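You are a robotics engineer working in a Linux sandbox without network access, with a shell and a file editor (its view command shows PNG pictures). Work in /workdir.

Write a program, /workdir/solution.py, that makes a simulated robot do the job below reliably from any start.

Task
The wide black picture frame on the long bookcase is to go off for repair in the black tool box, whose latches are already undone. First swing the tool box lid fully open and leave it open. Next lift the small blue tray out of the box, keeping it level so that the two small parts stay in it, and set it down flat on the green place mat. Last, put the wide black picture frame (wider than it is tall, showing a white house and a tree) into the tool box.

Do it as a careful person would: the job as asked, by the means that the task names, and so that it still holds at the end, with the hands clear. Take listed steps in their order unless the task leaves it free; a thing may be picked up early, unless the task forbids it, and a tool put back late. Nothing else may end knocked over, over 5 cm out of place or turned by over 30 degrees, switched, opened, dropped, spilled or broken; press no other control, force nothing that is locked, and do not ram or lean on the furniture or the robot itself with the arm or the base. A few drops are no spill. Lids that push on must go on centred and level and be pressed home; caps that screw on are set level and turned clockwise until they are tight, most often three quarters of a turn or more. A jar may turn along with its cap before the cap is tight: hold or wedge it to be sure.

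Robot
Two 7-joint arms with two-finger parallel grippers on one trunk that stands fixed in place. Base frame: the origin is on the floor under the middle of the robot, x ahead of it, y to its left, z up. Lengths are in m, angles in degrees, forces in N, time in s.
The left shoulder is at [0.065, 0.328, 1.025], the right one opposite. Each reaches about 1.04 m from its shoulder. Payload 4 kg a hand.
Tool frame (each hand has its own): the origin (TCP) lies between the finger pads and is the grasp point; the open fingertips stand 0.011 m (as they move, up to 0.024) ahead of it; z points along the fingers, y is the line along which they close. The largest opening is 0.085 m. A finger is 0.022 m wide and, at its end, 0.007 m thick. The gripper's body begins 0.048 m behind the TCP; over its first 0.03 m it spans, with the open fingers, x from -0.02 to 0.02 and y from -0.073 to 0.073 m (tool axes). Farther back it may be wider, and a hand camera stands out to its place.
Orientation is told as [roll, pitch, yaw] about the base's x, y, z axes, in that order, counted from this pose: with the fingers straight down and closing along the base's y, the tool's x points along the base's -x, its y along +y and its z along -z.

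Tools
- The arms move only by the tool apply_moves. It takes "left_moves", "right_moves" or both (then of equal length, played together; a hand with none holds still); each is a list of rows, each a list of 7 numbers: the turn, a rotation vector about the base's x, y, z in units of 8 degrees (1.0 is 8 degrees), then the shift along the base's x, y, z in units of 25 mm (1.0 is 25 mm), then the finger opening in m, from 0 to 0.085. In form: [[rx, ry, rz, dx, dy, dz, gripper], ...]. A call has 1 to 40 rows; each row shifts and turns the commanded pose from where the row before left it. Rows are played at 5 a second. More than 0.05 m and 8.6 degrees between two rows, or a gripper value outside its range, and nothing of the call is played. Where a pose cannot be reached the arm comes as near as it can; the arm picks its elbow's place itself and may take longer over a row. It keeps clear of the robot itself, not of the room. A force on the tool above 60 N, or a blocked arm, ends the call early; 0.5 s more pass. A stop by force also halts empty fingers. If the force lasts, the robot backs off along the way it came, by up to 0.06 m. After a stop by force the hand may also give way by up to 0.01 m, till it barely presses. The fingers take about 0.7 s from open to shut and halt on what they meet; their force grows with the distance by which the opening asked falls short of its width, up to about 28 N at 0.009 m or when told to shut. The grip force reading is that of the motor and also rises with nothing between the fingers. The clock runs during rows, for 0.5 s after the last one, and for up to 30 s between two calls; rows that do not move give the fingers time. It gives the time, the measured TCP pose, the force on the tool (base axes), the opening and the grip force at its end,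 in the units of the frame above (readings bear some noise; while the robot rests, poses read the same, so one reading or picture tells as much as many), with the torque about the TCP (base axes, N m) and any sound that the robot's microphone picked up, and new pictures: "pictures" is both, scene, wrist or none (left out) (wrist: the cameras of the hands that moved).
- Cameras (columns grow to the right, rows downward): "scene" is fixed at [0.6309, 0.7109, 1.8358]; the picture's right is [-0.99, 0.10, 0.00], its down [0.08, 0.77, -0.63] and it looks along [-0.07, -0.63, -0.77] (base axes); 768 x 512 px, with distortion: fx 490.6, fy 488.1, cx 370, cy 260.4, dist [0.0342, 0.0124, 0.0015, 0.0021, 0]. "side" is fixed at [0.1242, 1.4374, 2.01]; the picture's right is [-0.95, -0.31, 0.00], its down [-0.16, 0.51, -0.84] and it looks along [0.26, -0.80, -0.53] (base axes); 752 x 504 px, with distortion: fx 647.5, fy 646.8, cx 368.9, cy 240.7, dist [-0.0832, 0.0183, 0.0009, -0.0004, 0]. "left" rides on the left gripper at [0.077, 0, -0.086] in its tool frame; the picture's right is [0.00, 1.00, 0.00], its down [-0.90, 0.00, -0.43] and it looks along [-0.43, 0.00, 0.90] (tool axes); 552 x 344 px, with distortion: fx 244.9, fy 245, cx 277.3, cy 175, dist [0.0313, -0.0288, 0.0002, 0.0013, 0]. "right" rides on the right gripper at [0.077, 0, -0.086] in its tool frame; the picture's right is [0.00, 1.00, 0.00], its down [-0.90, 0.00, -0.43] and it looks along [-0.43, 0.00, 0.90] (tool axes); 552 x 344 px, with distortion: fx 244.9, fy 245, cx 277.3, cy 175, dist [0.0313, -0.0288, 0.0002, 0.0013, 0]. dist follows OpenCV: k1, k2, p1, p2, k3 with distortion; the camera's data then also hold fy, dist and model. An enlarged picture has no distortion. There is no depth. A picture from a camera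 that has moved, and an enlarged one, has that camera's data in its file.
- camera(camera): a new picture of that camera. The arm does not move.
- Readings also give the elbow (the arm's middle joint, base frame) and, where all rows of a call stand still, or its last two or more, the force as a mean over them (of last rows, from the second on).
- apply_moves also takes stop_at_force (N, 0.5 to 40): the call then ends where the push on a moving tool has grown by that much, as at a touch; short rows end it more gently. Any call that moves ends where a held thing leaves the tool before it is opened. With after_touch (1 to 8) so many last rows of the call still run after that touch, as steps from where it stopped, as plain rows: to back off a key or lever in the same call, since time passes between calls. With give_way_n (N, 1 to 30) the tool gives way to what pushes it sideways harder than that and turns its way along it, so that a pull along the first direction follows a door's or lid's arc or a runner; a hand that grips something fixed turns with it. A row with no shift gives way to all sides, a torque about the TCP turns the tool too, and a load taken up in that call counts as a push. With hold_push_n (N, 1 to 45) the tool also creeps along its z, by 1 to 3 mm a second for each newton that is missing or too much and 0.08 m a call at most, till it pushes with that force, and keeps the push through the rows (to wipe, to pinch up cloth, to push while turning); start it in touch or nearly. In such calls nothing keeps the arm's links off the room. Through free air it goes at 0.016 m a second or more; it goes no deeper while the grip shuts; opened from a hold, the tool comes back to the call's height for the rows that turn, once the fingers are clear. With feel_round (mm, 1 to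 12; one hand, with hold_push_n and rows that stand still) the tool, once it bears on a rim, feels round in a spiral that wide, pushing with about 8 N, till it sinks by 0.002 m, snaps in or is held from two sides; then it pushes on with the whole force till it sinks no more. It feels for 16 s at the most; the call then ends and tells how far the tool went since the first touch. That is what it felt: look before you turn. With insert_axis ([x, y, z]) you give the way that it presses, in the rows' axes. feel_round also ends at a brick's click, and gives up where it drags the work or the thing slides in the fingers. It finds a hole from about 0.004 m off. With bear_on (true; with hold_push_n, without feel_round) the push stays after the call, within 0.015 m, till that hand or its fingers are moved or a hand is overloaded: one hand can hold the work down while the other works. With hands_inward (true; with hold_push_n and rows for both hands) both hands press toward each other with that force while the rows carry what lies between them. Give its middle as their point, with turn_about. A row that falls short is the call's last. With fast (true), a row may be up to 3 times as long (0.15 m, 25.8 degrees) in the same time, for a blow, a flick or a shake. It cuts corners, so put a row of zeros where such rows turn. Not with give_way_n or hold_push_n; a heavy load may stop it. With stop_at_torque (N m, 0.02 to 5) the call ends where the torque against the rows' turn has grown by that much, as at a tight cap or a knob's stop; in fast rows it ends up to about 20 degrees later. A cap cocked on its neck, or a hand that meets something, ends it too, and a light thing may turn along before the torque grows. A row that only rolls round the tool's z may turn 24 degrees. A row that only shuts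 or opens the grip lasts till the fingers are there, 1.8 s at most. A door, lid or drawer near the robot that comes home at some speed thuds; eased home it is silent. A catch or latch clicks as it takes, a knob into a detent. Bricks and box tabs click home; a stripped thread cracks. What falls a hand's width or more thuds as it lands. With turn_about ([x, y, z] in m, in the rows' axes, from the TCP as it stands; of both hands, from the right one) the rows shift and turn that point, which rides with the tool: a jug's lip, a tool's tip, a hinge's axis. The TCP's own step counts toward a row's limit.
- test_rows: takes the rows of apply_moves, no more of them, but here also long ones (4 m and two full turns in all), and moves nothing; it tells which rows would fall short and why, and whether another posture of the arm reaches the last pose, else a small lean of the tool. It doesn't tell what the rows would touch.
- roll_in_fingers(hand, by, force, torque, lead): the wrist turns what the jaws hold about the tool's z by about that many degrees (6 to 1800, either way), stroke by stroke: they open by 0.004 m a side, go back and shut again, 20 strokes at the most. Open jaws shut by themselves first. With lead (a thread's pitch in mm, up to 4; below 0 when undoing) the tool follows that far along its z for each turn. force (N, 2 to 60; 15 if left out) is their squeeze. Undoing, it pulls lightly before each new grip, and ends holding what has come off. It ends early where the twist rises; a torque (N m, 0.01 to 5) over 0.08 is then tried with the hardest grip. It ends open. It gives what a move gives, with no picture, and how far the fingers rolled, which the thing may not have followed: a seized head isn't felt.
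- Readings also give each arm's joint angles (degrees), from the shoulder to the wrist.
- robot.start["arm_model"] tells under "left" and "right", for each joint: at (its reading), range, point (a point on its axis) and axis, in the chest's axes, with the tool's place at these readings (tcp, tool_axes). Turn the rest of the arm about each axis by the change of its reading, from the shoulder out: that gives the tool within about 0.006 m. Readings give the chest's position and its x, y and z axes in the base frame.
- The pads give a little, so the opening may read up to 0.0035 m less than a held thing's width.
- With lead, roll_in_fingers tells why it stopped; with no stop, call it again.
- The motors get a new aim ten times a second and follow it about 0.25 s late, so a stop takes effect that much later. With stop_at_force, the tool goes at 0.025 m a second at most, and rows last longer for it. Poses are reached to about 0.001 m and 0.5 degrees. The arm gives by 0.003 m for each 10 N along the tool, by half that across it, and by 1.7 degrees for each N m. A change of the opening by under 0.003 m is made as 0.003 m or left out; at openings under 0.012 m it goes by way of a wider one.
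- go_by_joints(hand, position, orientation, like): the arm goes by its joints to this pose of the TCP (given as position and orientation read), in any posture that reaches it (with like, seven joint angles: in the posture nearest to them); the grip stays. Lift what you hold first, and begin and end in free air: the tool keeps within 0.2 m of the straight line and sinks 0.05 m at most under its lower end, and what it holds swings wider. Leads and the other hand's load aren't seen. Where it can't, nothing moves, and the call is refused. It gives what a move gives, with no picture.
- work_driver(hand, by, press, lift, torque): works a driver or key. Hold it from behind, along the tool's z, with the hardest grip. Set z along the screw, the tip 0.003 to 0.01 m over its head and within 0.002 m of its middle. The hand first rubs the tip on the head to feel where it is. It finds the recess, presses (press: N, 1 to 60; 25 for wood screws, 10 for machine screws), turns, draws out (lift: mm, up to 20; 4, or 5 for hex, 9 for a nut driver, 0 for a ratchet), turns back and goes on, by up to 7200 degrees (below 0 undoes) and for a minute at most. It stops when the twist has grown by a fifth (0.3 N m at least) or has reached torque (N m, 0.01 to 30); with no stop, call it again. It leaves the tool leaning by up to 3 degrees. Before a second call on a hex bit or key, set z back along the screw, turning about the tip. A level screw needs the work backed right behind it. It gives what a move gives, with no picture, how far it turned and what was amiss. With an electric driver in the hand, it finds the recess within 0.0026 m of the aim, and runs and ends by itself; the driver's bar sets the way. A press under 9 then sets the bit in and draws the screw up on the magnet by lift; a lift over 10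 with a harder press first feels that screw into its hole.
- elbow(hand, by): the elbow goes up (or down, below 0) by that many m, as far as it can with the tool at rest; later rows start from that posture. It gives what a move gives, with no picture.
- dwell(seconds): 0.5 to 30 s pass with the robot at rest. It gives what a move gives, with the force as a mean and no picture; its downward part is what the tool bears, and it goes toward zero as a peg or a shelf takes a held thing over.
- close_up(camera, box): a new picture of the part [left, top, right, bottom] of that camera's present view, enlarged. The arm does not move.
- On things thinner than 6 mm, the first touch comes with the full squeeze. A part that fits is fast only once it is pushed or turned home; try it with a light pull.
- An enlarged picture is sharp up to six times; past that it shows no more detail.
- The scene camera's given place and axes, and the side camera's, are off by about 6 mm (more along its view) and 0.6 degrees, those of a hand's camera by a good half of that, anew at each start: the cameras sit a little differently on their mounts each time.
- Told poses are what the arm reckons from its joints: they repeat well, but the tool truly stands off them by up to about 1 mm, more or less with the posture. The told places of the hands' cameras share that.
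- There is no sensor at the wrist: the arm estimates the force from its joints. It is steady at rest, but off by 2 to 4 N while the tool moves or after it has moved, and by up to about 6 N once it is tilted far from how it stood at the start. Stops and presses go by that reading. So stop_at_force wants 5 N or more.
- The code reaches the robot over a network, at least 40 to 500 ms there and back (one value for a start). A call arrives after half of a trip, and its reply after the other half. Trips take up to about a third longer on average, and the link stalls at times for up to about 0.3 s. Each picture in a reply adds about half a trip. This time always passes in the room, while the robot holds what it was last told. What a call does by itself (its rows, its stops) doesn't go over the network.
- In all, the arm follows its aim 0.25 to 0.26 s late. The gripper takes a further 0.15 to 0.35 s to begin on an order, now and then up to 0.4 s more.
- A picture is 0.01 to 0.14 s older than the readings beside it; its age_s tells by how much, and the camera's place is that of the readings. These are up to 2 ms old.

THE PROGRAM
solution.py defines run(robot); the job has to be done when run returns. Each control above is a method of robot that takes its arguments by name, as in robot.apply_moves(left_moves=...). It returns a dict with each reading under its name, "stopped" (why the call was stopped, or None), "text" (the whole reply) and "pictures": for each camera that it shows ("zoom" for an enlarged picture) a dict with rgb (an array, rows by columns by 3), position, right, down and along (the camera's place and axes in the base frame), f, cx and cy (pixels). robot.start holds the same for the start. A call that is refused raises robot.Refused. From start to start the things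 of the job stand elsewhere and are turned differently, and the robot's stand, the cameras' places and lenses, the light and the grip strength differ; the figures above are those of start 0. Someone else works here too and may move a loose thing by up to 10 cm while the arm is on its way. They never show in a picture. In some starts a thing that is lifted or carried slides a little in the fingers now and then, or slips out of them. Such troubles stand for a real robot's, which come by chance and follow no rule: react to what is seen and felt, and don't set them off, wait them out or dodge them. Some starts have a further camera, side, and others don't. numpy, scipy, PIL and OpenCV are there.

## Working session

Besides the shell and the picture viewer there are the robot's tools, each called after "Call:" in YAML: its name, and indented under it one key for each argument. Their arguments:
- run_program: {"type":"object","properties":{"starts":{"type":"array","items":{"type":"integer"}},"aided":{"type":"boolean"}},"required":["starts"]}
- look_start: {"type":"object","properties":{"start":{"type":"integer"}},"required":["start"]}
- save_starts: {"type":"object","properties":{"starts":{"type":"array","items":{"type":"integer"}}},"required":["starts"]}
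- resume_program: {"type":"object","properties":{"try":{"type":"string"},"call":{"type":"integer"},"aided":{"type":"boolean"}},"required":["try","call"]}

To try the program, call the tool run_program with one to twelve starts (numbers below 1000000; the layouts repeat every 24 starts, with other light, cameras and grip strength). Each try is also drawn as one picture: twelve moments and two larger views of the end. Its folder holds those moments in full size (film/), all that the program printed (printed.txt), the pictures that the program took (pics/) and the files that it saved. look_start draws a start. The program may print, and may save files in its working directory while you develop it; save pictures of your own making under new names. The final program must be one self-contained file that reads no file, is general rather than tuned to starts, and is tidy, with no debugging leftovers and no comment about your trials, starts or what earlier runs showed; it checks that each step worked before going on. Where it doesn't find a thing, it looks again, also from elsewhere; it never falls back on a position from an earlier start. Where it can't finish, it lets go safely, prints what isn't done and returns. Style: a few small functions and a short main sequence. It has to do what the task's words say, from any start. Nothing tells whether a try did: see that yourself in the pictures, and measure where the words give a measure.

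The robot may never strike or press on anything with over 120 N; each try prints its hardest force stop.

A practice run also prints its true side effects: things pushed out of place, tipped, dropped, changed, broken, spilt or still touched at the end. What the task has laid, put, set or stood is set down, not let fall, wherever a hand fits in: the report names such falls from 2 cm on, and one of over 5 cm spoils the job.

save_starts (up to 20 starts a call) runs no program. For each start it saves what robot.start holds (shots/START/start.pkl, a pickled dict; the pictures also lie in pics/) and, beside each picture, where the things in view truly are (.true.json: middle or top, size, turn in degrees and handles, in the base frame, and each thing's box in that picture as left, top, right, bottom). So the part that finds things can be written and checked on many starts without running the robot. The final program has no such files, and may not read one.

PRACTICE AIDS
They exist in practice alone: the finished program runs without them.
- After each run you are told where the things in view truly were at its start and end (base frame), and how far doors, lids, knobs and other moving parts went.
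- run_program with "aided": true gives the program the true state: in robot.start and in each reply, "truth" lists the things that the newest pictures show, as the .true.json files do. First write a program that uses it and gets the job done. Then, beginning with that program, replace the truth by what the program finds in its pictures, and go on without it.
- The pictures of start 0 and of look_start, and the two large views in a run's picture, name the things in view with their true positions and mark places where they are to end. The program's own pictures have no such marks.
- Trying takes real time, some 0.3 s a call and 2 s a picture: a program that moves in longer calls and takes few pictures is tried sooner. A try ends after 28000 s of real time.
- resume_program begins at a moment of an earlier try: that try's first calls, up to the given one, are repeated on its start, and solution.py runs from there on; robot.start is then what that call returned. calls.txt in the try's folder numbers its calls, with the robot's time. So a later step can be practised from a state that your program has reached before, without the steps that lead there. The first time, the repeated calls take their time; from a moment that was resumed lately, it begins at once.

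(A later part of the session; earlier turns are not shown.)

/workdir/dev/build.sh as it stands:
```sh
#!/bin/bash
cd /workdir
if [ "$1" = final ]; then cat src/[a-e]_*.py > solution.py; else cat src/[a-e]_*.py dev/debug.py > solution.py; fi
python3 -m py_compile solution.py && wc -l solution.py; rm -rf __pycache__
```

```bash
cd /workdir; dev/build.sh
```

```text
1108 solution.py
```

Call:
run_program:
  starts: [134,135,136,137,140,149,151,152,145,147,154,156]
  aided: true

```text
start 134: the program ran to its end; ended at 574 s after 258 calls; force stops 0; side effects: none; picture: runs/024_start134/film.png
truly, at the start (base frame, m): tool box lid middle [0.677, 0.01, 1.095], turned to -0.0 degrees (shut 0.0, open 100.0); cork place mat middle [0.68, 0.34, 0.931], turned -90.0 degrees; picture frame middle [0.683, -0.334, 1.002], turned -177.0 degrees; tool box left latch middle [0.547, 0.122, 1.02], turned to 90.0 degrees (shut 0.0, open 90.0); tool box right latch middle [0.547, -0.102, 1.02], turned to 90.0 degrees (shut 0.0, open 90.0); picture frame middle [0.675, 0.549, 0.99], turned -104.0 degrees; disc case middle [0.627, 0.327, 0.812], turned -90.0 degrees; disc case middle [0.63, 0.351, 0.812], turned -90.0 degrees; disc case middle [0.628, 0.291, 0.812], turned -90.0 degrees; disc case middle [0.635, 0.339, 0.812], turned -90.0 degrees; disc case middle [0.633, 0.303, 0.812], turned -90.0 degrees; disc case middle [0.635, 0.315, 0.812], turned -90.0 degrees; disc case middle [0.632, 0.267, 0.812], turned -90.0 degrees; disc case middle [0.636, 0.279, 0.812], turned -90.0 degrees; disc case middle [0.629, 0.255, 0.812], turned -90.0 degrees; disc case middle [0.631, 0.243, 0.812], turned -90.0 degrees
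truly, at the end (base frame, m): tool box lid middle [0.846, 0.01, 1.153], turned to 100.0 degrees (shut 0.0, open 100.0); label dish middle [0.676, 0.323, 0.943], turned -16.0 degrees; cork place mat middle [0.68, 0.34, 0.931], turned -90.0 degrees; picture frame middle [0.679, -0.056, 1.006], turned -120.0 degrees; gig box top [0.681, 0.009, 0.934], turned -90.0 degrees; tool box left latch middle [0.547, 0.121, 1.02], turned to 90.0 degrees (shut 0.0, open 90.0); tool box right latch middle [0.548, -0.103, 1.02], turned to 90.0 degrees (shut 0.0, open 90.0); fader cap middle [0.656, 0.329, 0.943], turned -15.0 degrees; fader cap middle [0.695, 0.317, 0.943], turned -16.0 degrees; picture frame middle [0.675, 0.549, 0.99], turned -104.0 degrees
truly, parts that move: tool box lid turns from 0 (shut) to 100 (open) degrees: -0 at the start, -0 to 100 on the way, 100 at the end; tool box left latch turns from 0 (shut) to 90 (open) degrees: 90 at the start, 90 to 90 on the way, 90 at the end; tool box right latch turns from 0 (shut) to 90 (open) degrees: 90 at the start, 90 to 90 on the way, 90 at the end
stow_frame: the frame is not where it was
stow_frame: the frame is not where it was
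stow_frame: the frame was missed
stow_frame: the frame was missed
Done.

start 135: the program ran to its end; ended at 288 s after 157 calls; force stops 0; side effects: none; picture: runs/024_start135/film.png
truly, at the start (base frame, m): tool box lid middle [0.627, 0.06, 1.095], turned to -0.0 degrees (shut 0.0, open 100.0); cork place mat middle [0.63, 0.39, 0.931], turned -90.0 degrees; picture frame middle [0.58, -0.342, 1.002], turned 164.0 degrees; tool box left latch middle [0.497, 0.172, 1.02], turned to 90.0 degrees (shut 0.0, open 90.0); tool box right latch middle [0.497, -0.052, 1.02], turned to 90.0 degrees (shut 0.0, open 90.0); disc case middle [0.578, 0.341, 0.812], turned -90.0 degrees; disc case middle [0.577, 0.377, 0.812], turned -90.0 degrees; disc case middle [0.579, 0.305, 0.812], turned -90.0 degrees; disc case middle [0.582, 0.317, 0.812], turned -90.0 degrees; disc case middle [0.583, 0.353, 0.812], turned -90.0 degrees; disc case middle [0.581, 0.293, 0.812], turned -90.0 degrees; disc case middle [0.586, 0.329, 0.812], turned -90.0 degrees; disc case middle [0.585, 0.365, 0.812], turned -90.0 degrees; disc case middle [0.579, 0.269, 0.812], turned -90.0 degrees; disc case middle [0.58, 0.401, 0.812], turned -90.0 degrees; disc case middle [0.585, 0.389, 0.812], turned -90.0 degrees
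truly, at the end (base frame, m): tool box lid middle [0.796, 0.06, 1.153], turned to 100.0 degrees (shut 0.0, open 100.0); label dish middle [0.629, 0.387, 0.943], turned 1.0 degrees; cork place mat middle [0.63, 0.39, 0.931], turned -90.0 degrees; picture frame middle [0.633, 0.015, 1.006], turned -120.0 degrees; gig box top [0.631, 0.06, 0.934], turned -90.0 degrees; tool box left latch middle [0.498, 0.172, 1.02], turned to 90.0 degrees (shut 0.0, open 90.0); fader cap middle [0.609, 0.387, 0.943], turned 1.0 degrees; tool box right latch middle [0.498, -0.052, 1.02], turned to 90.0 degrees (shut 0.0, open 90.0); fader cap middle [0.649, 0.387, 0.943], turned 1.0 degrees; picture frame middle [0.625, 0.599, 0.99], turned -104.0 degrees; tool box middle [0.629, 0.06, 0.994], turned -90.0 degrees
truly, parts that move: tool box lid turns from 0 (shut) to 100 (open) degrees: -0 at the start, -0 to 100 on the way, 100 at the end; tool box left latch turns from 0 (shut) to 90 (open) degrees: 90 at the start, 90 to 90 on the way, 90 at the end; tool box right latch turns from 0 (shut) to 90 (open) degrees: 90 at the start, 90 to 90 on the way, 90 at the end
stow_frame: the right hand did not get there (stopped in row 10 (right hand): the held thing left the tool; the commanded pose is now the measured one)
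Done.

start 136: the program ran to its end; ended at 257 s after 126 calls; force stops 0; side effects: none; picture: runs/024_start136/film.png
truly, at the start (base frame, m): tool box lid middle [0.677, 0.01, 1.095], turned to -0.0 degrees (shut 0.0, open 100.0); cork place mat middle [0.68, 0.34, 0.931], turned -90.0 degrees; picture frame middle [0.804, -0.291, 1.002], turned 122.0 degrees; tool box left latch middle [0.547, 0.122, 1.02], turned to 90.0 degrees (shut 0.0, open 90.0); tool box right latch middle [0.547, -0.102, 1.02], turned to 90.0 degrees (shut 0.0, open 90.0); picture frame middle [0.675, 0.549, 0.99], turned -104.0 degrees; disc case middle [0.627, 0.327, 0.812], turned -90.0 degrees; disc case middle [0.63, 0.351, 0.812], turned -90.0 degrees; disc case middle [0.628, 0.291, 0.812], turned -90.0 degrees; disc case middle [0.635, 0.339, 0.812], turned -90.0 degrees; disc case middle [0.633, 0.303, 0.812], turned -90.0 degrees; disc case middle [0.635, 0.315, 0.812], turned -90.0 degrees; disc case middle [0.632, 0.267, 0.812], turned -90.0 degrees; disc case middle [0.636, 0.279, 0.812], turned -90.0 degrees; disc case middle [0.629, 0.255, 0.812], turned -90.0 degrees; disc case middle [0.631, 0.243, 0.812], turned -90.0 degrees
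truly, at the end (base frame, m): tool box lid middle [0.847, 0.011, 1.153], turned to 100.0 degrees (shut 0.0, open 100.0); label dish middle [0.674, 0.343, 0.943], turned -15.0 degrees; cork place mat middle [0.68, 0.34, 0.931], turned -90.0 degrees; picture frame middle [0.684, -0.04, 1.006], turned -120.0 degrees; gig box top [0.681, 0.011, 0.934], turned -90.0 degrees; tool box left latch middle [0.549, 0.124, 1.02], turned to 90.0 degrees (shut 0.0, open 90.0); tool box right latch middle [0.548, -0.1, 1.02], turned to 90.0 degrees (shut 0.0, open 90.0); fader cap middle [0.654, 0.349, 0.943], turned -15.0 degrees; fader cap middle [0.693, 0.338, 0.943], turned -15.0 degrees; picture frame middle [0.675, 0.549, 0.99], turned -104.0 degrees
truly, parts that move: tool box lid turns from 0 (shut) to 100 (open) degrees: -0 at the start, -0 to 100 on the way, 100 at the end; tool box left latch turns from 0 (shut) to 90 (open) degrees: 90 at the start, 90 to 90 on the way, 90 at the end; tool box right latch turns from 0 (shut) to 90 (open) degrees: 90 at the start, 90 to 90 on the way, 90 at the end
Done.

start 137: the program ran to its end; ended at 228 s after 126 calls; force stops 0; side effects: none; picture: runs/024_start137/film.png
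truly, at the start (base frame, m): tool box lid middle [0.627, 0.06, 1.095], turned to -0.0 degrees (shut 0.0, open 100.0); cork place mat middle [0.63, 0.39, 0.931], turned -90.0 degrees; picture frame middle [0.559, -0.321, 1.002], turned 131.0 degrees; tool box left latch middle [0.497, 0.172, 1.02], turned to 90.0 degrees (shut 0.0, open 90.0); tool box right latch middle [0.497, -0.052, 1.02], turned to 90.0 degrees (shut 0.0, open 90.0); disc case middle [0.578, 0.341, 0.812], turned -90.0 degrees; disc case middle [0.577, 0.377, 0.812], turned -90.0 degrees; disc case middle [0.579, 0.305, 0.812], turned -90.0 degrees; disc case middle [0.582, 0.317, 0.812], turned -90.0 degrees; disc case middle [0.583, 0.353, 0.812], turned -90.0 degrees; disc case middle [0.581, 0.293, 0.812], turned -90.0 degrees; disc case middle [0.586, 0.329, 0.812], turned -90.0 degrees; disc case middle [0.585, 0.365, 0.812], turned -90.0 degrees; disc case middle [0.579, 0.269, 0.812], turned -90.0 degrees; disc case middle [0.58, 0.401, 0.812], turned -90.0 degrees; disc case middle [0.585, 0.389, 0.812], turned -90.0 degrees
truly, at the end (base frame, m): tool box lid middle [0.798, 0.058, 1.153], turned to 100.0 degrees (shut 0.0, open 100.0); label dish middle [0.628, 0.393, 0.943], turned 1.0 degrees; cork place mat middle [0.63, 0.39, 0.931], turned -90.0 degrees; picture frame middle [0.633, 0.002, 1.006], turned -120.0 degrees; gig box top [0.632, 0.058, 0.934], turned -90.0 degrees; tool box left latch middle [0.499, 0.17, 1.02], turned to 90.0 degrees (shut 0.0, open 90.0); tool box right latch middle [0.499, -0.054, 1.02], turned to 90.0 degrees (shut 0.0, open 90.0); fader cap middle [0.608, 0.393, 0.943], turned 1.0 degrees; fader cap middle [0.648, 0.393, 0.943], turned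 1.0 degrees; picture frame middle [0.625, 0.599, 0.99], turned -104.0 degrees
truly, parts that move: tool box lid turns from 0 (shut) to 100 (open) degrees: -0 at the start, -0 to 100 on the way, 100 at the end; tool box left latch turns from 0 (shut) to 90 (open) degrees: 90 at the start, 90 to 90 on the way, 90 at the end; tool box right latch turns from 0 (shut) to 90 (open) degrees: 90 at the start, 90 to 90 on the way, 90 at the end
Done.

start 140: the program ran to its end; ended at 453 s after 217 calls; force stops 0; side effects: none; picture: runs/024_start140/film.png
truly, at the start (base frame, m): tool box lid middle [0.486, -0.472, 1.095], turned to -0.0 degrees (shut 0.0, open 100.0); cork place mat middle [0.721, -0.24, 0.931], turned -135.0 degrees; picture frame middle [0.194, -0.833, 1.002], turned -47.0 degrees; tool box right latch middle [0.315, -0.459, 1.02], turned to 90.0 degrees (shut 0.0, open 90.0); disc case middle [0.098, -0.794, 0.812], turned -135.0 degrees; disc case middle [0.088, -0.801, 0.812], turned -135.0 degrees; disc case middle [0.079, -0.809, 0.812], turned -135.0 degrees; tape box middle [0.256, -0.692, 0.774], turned -139.0 degrees; disc case middle [0.063, -0.827, 0.812], turned -135.0 degrees; disc case middle [0.038, -0.852, 0.812], turned -135.0 degrees; tool box middle [0.486, -0.472, 0.994], turned -135.0 degrees; disc case middle [0.028, -0.86, 0.812], turned -135.0 degrees; disc case middle [-0.014, -0.902, 0.812], turned -135.0 degrees
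truly, at the end (base frame, m): tool box lid middle [0.604, -0.59, 1.153], turned to 100.0 degrees (shut 0.0, open 100.0); label dish middle [0.72, -0.236, 0.943], turned -46.0 degrees; cork place mat middle [0.721, -0.24, 0.931], turned -135.0 degrees; picture frame middle [0.506, -0.451, 1.006], turned 45.0 degrees; gig box top [0.487, -0.473, 0.934], turned -135.0 degrees; tool box left latch middle [0.472, -0.3, 1.02], turned to 90.0 degrees (shut 0.0, open 90.0); tool box right latch middle [0.314, -0.459, 1.02], turned to 90.0 degrees (shut 0.0, open 90.0); tool box middle [0.486, -0.472, 0.994], turned -135.0 degrees; fader cap middle [0.706, -0.221, 0.943], turned -46.0 degrees
truly, parts that move: tool box lid turns from 0 (shut) to 100 (open) degrees: -0 at the start, -0 to 100 on the way, 100 at the end; tool box right latch turns from 0 (shut) to 90 (open) degrees: 90 at the start, 90 to 90 on the way, 90 at the end; tool box left latch turns from 0 (shut) to 90 (open) degrees: 90 at the start, 90 to 90 on the way, 90 at the end
open_lid: the tool box is not where it was
stow_frame: the frame is not where it was
stow_frame: no way to the frame was found
stow_frame: no way to the frame was found
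Done.

start 149: the program ran to its end; ended at 324 s after 136 calls; force stops 0; side effects: none; picture: runs/024_start149/film.png
truly, at the start (base frame, m): tool box lid middle [0.677, 0.01, 1.095], turned to -0.0 degrees (shut 0.0, open 100.0); cork place mat middle [0.759, 0.337, 0.931], turned 97.0 degrees; picture frame middle [0.679, -0.373, 1.002], turned -134.0 degrees; tool box left latch middle [0.547, 0.122, 1.02], turned to 90.0 degrees (shut 0.0, open 90.0); tool box right latch middle [0.547, -0.102, 1.02], turned to 90.0 degrees (shut 0.0, open 90.0); picture frame middle [0.675, 0.549, 0.99], turned -104.0 degrees; disc case middle [0.627, 0.327, 0.812], turned -90.0 degrees; disc case middle [0.63, 0.351, 0.812], turned -90.0 degrees; disc case middle [0.628, 0.291, 0.812], turned -90.0 degrees; disc case middle [0.635, 0.339, 0.812], turned -90.0 degrees; disc case middle [0.633, 0.303, 0.812], turned -90.0 degrees; disc case middle [0.635, 0.315, 0.812], turned -90.0 degrees; disc case middle [0.632, 0.267, 0.812], turned -90.0 degrees; disc case middle [0.636, 0.279, 0.812], turned -90.0 degrees; disc case middle [0.629, 0.255, 0.812], turned -90.0 degrees; disc case middle [0.631, 0.243, 0.812], turned -90.0 degrees
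truly, at the end (base frame, m): tool box lid middle [0.853, 0.007, 1.153], turned to 100.0 degrees (shut 0.0, open 100.0); label dish middle [0.753, 0.325, 0.943], turned -53.0 degrees; cork place mat middle [0.759, 0.337, 0.931], turned 97.0 degrees; picture frame middle [0.681, -0.048, 1.006], turned -122.0 degrees; gig box top [0.687, 0.009, 0.934], turned -91.0 degrees; tool box left latch middle [0.556, 0.123, 1.02], turned to 90.0 degrees (shut 0.0, open 90.0); tool box right latch middle [0.553, -0.101, 1.02], turned to 90.0 degrees (shut 0.0, open 90.0); picture frame middle [0.675, 0.549, 0.99], turned -104.0 degrees; fader cap middle [0.741, 0.341, 0.943], turned -52.0 degrees
truly, parts that move: tool box lid turns from 0 (shut) to 100 (open) degrees: -0 at the start, -0 to 100 on the way, 100 at the end; tool box left latch turns from 0 (shut) to 90 (open) degrees: 90 at the start, 90 to 90 on the way, 90 at the end; tool box right latch turns from 0 (shut) to 90 (open) degrees: 90 at the start, 90 to 90 on the way, 90 at the end
Done.

start 151: the program ran to its end; ended at 327 s after 149 calls; force stops 0; side effects: none; picture: runs/024_start151/film.png
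truly, at the start (base frame, m): tool box lid middle [0.627, 0.01, 1.095], turned to -0.0 degrees (shut 0.0, open 100.0); cork place mat middle [0.63, 0.34, 0.931], turned -90.0 degrees; picture frame middle [0.543, -0.389, 1.002], turned 102.0 degrees; tool box left latch middle [0.497, 0.122, 1.02], turned to 90.0 degrees (shut 0.0, open 90.0); tool box right latch middle [0.497, -0.102, 1.02], turned to 90.0 degrees (shut 0.0, open 90.0); picture frame middle [0.625, 0.549, 0.99], turned -104.0 degrees; disc case middle [0.577, 0.327, 0.812], turned -90.0 degrees; disc case middle [0.58, 0.351, 0.812], turned -90.0 degrees; disc case middle [0.578, 0.291, 0.812], turned -90.0 degrees; disc case middle [0.585, 0.339, 0.812], turned -90.0 degrees; disc case middle [0.585, 0.315, 0.812], turned -90.0 degrees; disc case middle [0.583, 0.303, 0.812], turned -90.0 degrees; disc case middle [0.586, 0.279, 0.812], turned -90.0 degrees; disc case middle [0.582, 0.267, 0.812], turned -90.0 degrees; disc case middle [0.579, 0.255, 0.812], turned -90.0 degrees; disc case middle [0.581, 0.243, 0.812], turned -90.0 degrees
truly, at the end (base frame, m): tool box lid middle [0.795, 0.01, 1.153], turned to 100.0 degrees (shut 0.0, open 100.0); label dish middle [0.629, 0.349, 0.943], turned 0.0 degrees; cork place mat middle [0.63, 0.34, 0.931], turned -90.0 degrees; picture frame middle [0.629, -0.017, 1.006], turned 80.0 degrees; gig box top [0.63, 0.009, 0.934], turned -90.0 degrees; tool box left latch middle [0.497, 0.121, 1.02], turned to 90.0 degrees (shut 0.0, open 90.0); tool box right latch middle [0.497, -0.103, 1.02], turned to 90.0 degrees (shut 0.0, open 90.0); fader cap middle [0.609, 0.349, 0.943], turned 0.0 degrees; fader cap middle [0.649, 0.349, 0.943], turned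 0.0 degrees; picture frame middle [0.625, 0.549, 0.99], turned -104.0 degrees
truly, parts that move: tool box lid turns from 0 (shut) to 100 (open) degrees: -0 at the start, -0 to 100 on the way, 100 at the end; tool box left latch turns from 0 (shut) to 90 (open) degrees: 90 at the start, 90 to 90 on the way, 90 at the end; tool box right latch turns from 0 (shut) to 90 (open) degrees: 90 at the start, 90 to 90 on the way, 90 at the end
stow_frame: the frame is not where it was
Done.

start 152: the program ran to its end; ended at 388 s after 226 calls; force stops 0; side effects: none; picture: runs/024_start152/film.png
truly, at the start (base frame, m): tool box lid middle [0.727, 0.06, 1.095], turned to -0.0 degrees (shut 0.0, open 100.0); cork place mat middle [0.73, 0.39, 0.931], turned -90.0 degrees; picture frame middle [0.746, -0.253, 1.002], turned 138.0 degrees; tool box left latch middle [0.597, 0.172, 1.02], turned to 90.0 degrees (shut 0.0, open 90.0); tool box right latch middle [0.597, -0.052, 1.02], turned to 90.0 degrees (shut 0.0, open 90.0); disc case middle [0.678, 0.341, 0.812], turned -90.0 degrees; disc case middle [0.677, 0.377, 0.812], turned -90.0 degrees; disc case middle [0.679, 0.305, 0.812], turned -90.0 degrees; disc case middle [0.682, 0.317, 0.812], turned -90.0 degrees; disc case middle [0.681, 0.293, 0.812], turned -90.0 degrees; disc case middle [0.683, 0.353, 0.812], turned -90.0 degrees; disc case middle [0.679, 0.269, 0.812], turned -90.0 degrees; disc case middle [0.686, 0.329, 0.812], turned -90.0 degrees; disc case middle [0.685, 0.365, 0.812], turned -90.0 degrees; disc case middle [0.68, 0.401, 0.812], turned -90.0 degrees; disc case middle [0.678, 0.257, 0.812], turned -90.0 degrees
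truly, at the end (base frame, m): tool box lid middle [0.899, 0.063, 1.153], turned to 100.0 degrees (shut 0.0, open 100.0); label dish middle [0.73, 0.392, 0.943], turned -45.0 degrees; cork place mat middle [0.73, 0.39, 0.931], turned -90.0 degrees; picture frame middle [0.832, -0.252, 0.946], turned 144.0 degrees; gig box top [0.733, 0.062, 0.934], turned -90.0 degrees; tool box left latch middle [0.6, 0.173, 1.02], turned to 90.0 degrees (shut 0.0, open 90.0); tool box right latch middle [0.601, -0.051, 1.02], turned to 90.0 degrees (shut 0.0, open 90.0); fader cap middle [0.715, 0.406, 0.943], turned -44.0 degrees
truly, parts that move: tool box lid turns from 0 (shut) to 100 (open) degrees: -0 at the start, -0 to 100 on the way, 100 at the end; tool box left latch turns from 0 (shut) to 90 (open) degrees: 90 at the start, 90 to 90 on the way, 90 at the end; tool box right latch turns from 0 (shut) to 90 (open) degrees: 90 at the start, 90 to 90 on the way, 90 at the end
stow_frame: the right hand did not get there (stopped in row 5 (right hand): the held thing left the tool; the commanded pose is now the measured one)
stow_frame: the frame is not where it was
stow_frame: the frame was missed
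stow_frame: the frame was missed
stow_frame: the frame is not where it was
Not done: put the frame in the box

start 145: the program ran to its end; ended at 220 s after 118 calls; force stops 0; side effects: none; picture: runs/024_start145/film.png
truly, at the start (base frame, m): tool box lid middle [0.677, 0.01, 1.095], turned to -0.0 degrees (shut 0.0, open 100.0); cork place mat middle [0.68, 0.34, 0.931], turned -90.0 degrees; picture frame middle [0.661, -0.322, 1.002], turned 71.0 degrees; tool box left latch middle [0.547, 0.122, 1.02], turned to 90.0 degrees (shut 0.0, open 90.0); tool box right latch middle [0.547, -0.102, 1.02], turned to 90.0 degrees (shut 0.0, open 90.0); picture frame middle [0.675, 0.549, 0.99], turned -104.0 degrees; disc case middle [0.627, 0.327, 0.812], turned -90.0 degrees; disc case middle [0.63, 0.351, 0.812], turned -90.0 degrees; disc case middle [0.628, 0.291, 0.812], turned -90.0 degrees; disc case middle [0.635, 0.339, 0.812], turned -90.0 degrees; disc case middle [0.633, 0.303, 0.812], turned -90.0 degrees; disc case middle [0.635, 0.315, 0.812], turned -90.0 degrees; disc case middle [0.632, 0.267, 0.812], turned -90.0 degrees; disc case middle [0.636, 0.279, 0.812], turned -90.0 degrees; disc case middle [0.629, 0.255, 0.812], turned -90.0 degrees; disc case middle [0.631, 0.243, 0.812], turned -90.0 degrees
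truly, at the end (base frame, m): tool box lid middle [0.847, 0.011, 1.153], turned to 100.0 degrees (shut 0.0, open 100.0); label dish middle [0.674, 0.326, 0.943], turned -14.0 degrees; cork place mat middle [0.68, 0.34, 0.931], turned -90.0 degrees; picture frame middle [0.681, -0.052, 1.006], turned 71.0 degrees; gig box top [0.681, 0.01, 0.934], turned -90.0 degrees; tool box left latch middle [0.548, 0.121, 1.02], turned to 90.0 degrees (shut 0.0, open 90.0); tool box right latch middle [0.549, -0.103, 1.02], turned to 90.0 degrees (shut 0.0, open 90.0); fader cap middle [0.654, 0.331, 0.943], turned -14.0 degrees; fader cap middle [0.693, 0.321, 0.943], turned -14.0 degrees; picture frame middle [0.675, 0.549, 0.99], turned -104.0 degrees
truly, parts that move: tool box lid turns from 0 (shut) to 100 (open) degrees: -0 at the start, -0 to 100 on the way, 100 at the end; tool box left latch turns from 0 (shut) to 90 (open) degrees: 90 at the start, 90 to 90 on the way, 90 at the end; tool box right latch turns from 0 (shut) to 90 (open) degrees: 90 at the start, 90 to 90 on the way, 90 at the end
Done.

start 147: the program ran to its end; ended at 227 s after 123 calls; force stops 0; side effects: none; picture: runs/024_start147/film.png
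truly, at the start (base frame, m): tool box lid middle [0.627, 0.01, 1.095], turned to -0.0 degrees (shut 0.0, open 100.0); cork place mat middle [0.63, 0.34, 0.931], turned -90.0 degrees; picture frame middle [0.608, -0.283, 1.002], turned 146.0 degrees; tool box left latch middle [0.497, 0.122, 1.02], turned to 90.0 degrees (shut 0.0, open 90.0); tool box right latch middle [0.497, -0.102, 1.02], turned to 90.0 degrees (shut 0.0, open 90.0); picture frame middle [0.625, 0.549, 0.99], turned -104.0 degrees; disc case middle [0.577, 0.327, 0.812], turned -90.0 degrees; disc case middle [0.58, 0.351, 0.812], turned -90.0 degrees; disc case middle [0.578, 0.291, 0.812], turned -90.0 degrees; disc case middle [0.585, 0.339, 0.812], turned -90.0 degrees; disc case middle [0.585, 0.315, 0.812], turned -90.0 degrees; disc case middle [0.583, 0.303, 0.812], turned -90.0 degrees; disc case middle [0.586, 0.279, 0.812], turned -90.0 degrees; disc case middle [0.582, 0.267, 0.812], turned -90.0 degrees; disc case middle [0.579, 0.255, 0.812], turned -90.0 degrees; disc case middle [0.581, 0.243, 0.812], turned -90.0 degrees
truly, at the end (base frame, m): tool box lid middle [0.798, 0.009, 1.153], turned to 100.0 degrees (shut 0.0, open 100.0); label dish middle [0.623, 0.341, 0.943], turned -1.0 degrees; cork place mat middle [0.63, 0.34, 0.931], turned -90.0 degrees; picture frame middle [0.627, -0.027, 1.006], turned -121.0 degrees; gig box top [0.632, 0.008, 0.934], turned -90.0 degrees; tool box left latch middle [0.499, 0.12, 1.02], turned to 90.0 degrees (shut 0.0, open 90.0); tool box right latch middle [0.5, -0.104, 1.02], turned to 90.0 degrees (shut 0.0, open 90.0); fader cap middle [0.603, 0.341, 0.943], turned -1.0 degrees; fader cap middle [0.644, 0.341, 0.943],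 turned -1.0 degrees; picture frame middle [0.625, 0.549, 0.99], turned -104.0 degrees
truly, parts that move: tool box lid turns from 0 (shut) to 100 (open) degrees: -0 at the start, -0 to 100 on the way, 100 at the end; tool box left latch turns from 0 (shut) to 90 (open) degrees: 90 at the start, 90 to 90 on the way, 90 at the end; tool box right latch turns from 0 (shut) to 90 (open) degrees: 90 at the start, 90 to 90 on the way, 90 at the end
Done.

start 154: the program ran to its end; ended at 493 s after 240 calls; force stops 0; side effects: none; picture: runs/024_start154/film.png
truly, at the start (base frame, m): tool box lid middle [0.677, 0.06, 1.095], turned to -0.0 degrees (shut 0.0, open 100.0); cork place mat middle [0.68, 0.39, 0.931], turned -90.0 degrees; picture frame middle [0.66, -0.302, 1.002], turned -61.0 degrees; tool box left latch middle [0.547, 0.172, 1.02], turned to 90.0 degrees (shut 0.0, open 90.0); tool box right latch middle [0.547, -0.052, 1.02], turned to 90.0 degrees (shut 0.0, open 90.0); disc case middle [0.628, 0.341, 0.812], turned -90.0 degrees; disc case middle [0.627, 0.377, 0.812], turned -90.0 degrees; disc case middle [0.629, 0.305, 0.812], turned -90.0 degrees; disc case middle [0.632, 0.317, 0.812], turned -90.0 degrees; disc case middle [0.633, 0.353, 0.812], turned -90.0 degrees; disc case middle [0.631, 0.293, 0.812], turned -90.0 degrees; disc case middle [0.636, 0.329, 0.812], turned -90.0 degrees; disc case middle [0.635, 0.365, 0.812], turned -90.0 degrees; disc case middle [0.629, 0.269, 0.812], turned -90.0 degrees; disc case middle [0.63, 0.401, 0.812], turned -90.0 degrees; disc case middle [0.628, 0.257, 0.812], turned -90.0 degrees
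truly, at the end (base frame, m): tool box lid middle [0.846, 0.061, 1.153], turned to 100.0 degrees (shut 0.0, open 100.0); label dish middle [0.678, 0.377, 0.943], turned -15.0 degrees; cork place mat middle [0.68, 0.39, 0.931], turned -90.0 degrees; picture frame middle [0.681, 0.0, 1.006], turned 70.0 degrees; gig box top [0.68, 0.06, 0.934], turned -90.0 degrees; tool box left latch middle [0.546, 0.171, 1.02], turned to 90.0 degrees (shut 0.0, open 90.0); tool box right latch middle [0.548, -0.053, 1.02], turned to 90.0 degrees (shut 0.0, open 90.0); fader cap middle [0.66, 0.382, 0.943], turned -15.0 degrees; fader cap middle [0.697, 0.372, 0.943], turned -15.0 degrees
truly, parts that move: tool box lid turns from 0 (shut) to 100 (open) degrees: -0 at the start, -0 to 100 on the way, 100 at the end; tool box left latch turns from 0 (shut) to 90 (open) degrees: 90 at the start, 90 to 90 on the way, 90 at the end; tool box right latch turns from 0 (shut) to 90 (open) degrees: 90 at the start, 90 to 90 on the way, 90 at the end
stow_frame: the frame is not where it was
stow_frame: the right hand did not get there (stopped in row 10 (right hand): the held thing left the tool; the commanded pose is now the measured one)
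stow_frame: the frame was missed
Done.

start 156: the program ran to its end; ended at 247 s after 121 calls; force stops 0; side effects: none; picture: runs/024_start156/film.png
truly, at the start (base frame, m): tool box lid middle [0.677, 0.01, 1.095], turned to -0.0 degrees (shut 0.0, open 100.0); cork place mat middle [0.68, 0.34, 0.931], turned -90.0 degrees; picture frame middle [0.822, -0.373, 1.002], turned 107.0 degrees; tool box left latch middle [0.547, 0.122, 1.02], turned to 90.0 degrees (shut 0.0, open 90.0); tool box right latch middle [0.547, -0.102, 1.02], turned to 90.0 degrees (shut 0.0, open 90.0); picture frame middle [0.675, 0.549, 0.99], turned -104.0 degrees; disc case middle [0.627, 0.327, 0.812], turned -90.0 degrees; disc case middle [0.63, 0.351, 0.812], turned -90.0 degrees; disc case middle [0.628, 0.291, 0.812], turned -90.0 degrees; disc case middle [0.635, 0.339, 0.812], turned -90.0 degrees; disc case middle [0.633, 0.303, 0.812], turned -90.0 degrees; disc case middle [0.635, 0.315, 0.812], turned -90.0 degrees; disc case middle [0.632, 0.267, 0.812], turned -90.0 degrees; disc case middle [0.636, 0.279, 0.812], turned -90.0 degrees; disc case middle [0.629, 0.255, 0.812], turned -90.0 degrees; disc case middle [0.631, 0.243, 0.812], turned -90.0 degrees
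truly, at the end (base frame, m): tool box lid middle [0.849, 0.01, 1.153], turned to 100.0 degrees (shut 0.0, open 100.0); label dish middle [0.677, 0.338, 0.943], turned -14.0 degrees; cork place mat middle [0.68, 0.34, 0.931], turned -90.0 degrees; picture frame middle [0.684, -0.049, 1.006], turned -120.0 degrees; gig box top [0.684, 0.009, 0.934], turned -90.0 degrees; tool box left latch middle [0.55, 0.12, 1.02], turned to 90.0 degrees (shut 0.0, open 90.0); tool box right latch middle [0.551, -0.104, 1.02], turned to 90.0 degrees (shut 0.0, open 90.0); fader cap middle [0.658, 0.342, 0.943], turned -14.0 degrees; fader cap middle [0.697, 0.333, 0.943], turned -14.0 degrees; picture frame middle [0.675, 0.549, 0.99], turned -104.0 degrees
truly, parts that move: tool box lid turns from 0 (shut) to 100 (open) degrees: -0 at the start, -0 to 100 on the way, 100 at the end; tool box left latch turns from 0 (shut) to 90 (open) degrees: 90 at the start, 90 to 90 on the way, 90 at the end; tool box right latch turns from 0 (shut) to 90 (open) degrees: 90 at the start, 90 to 90 on the way, 90 at the end
Done.
```

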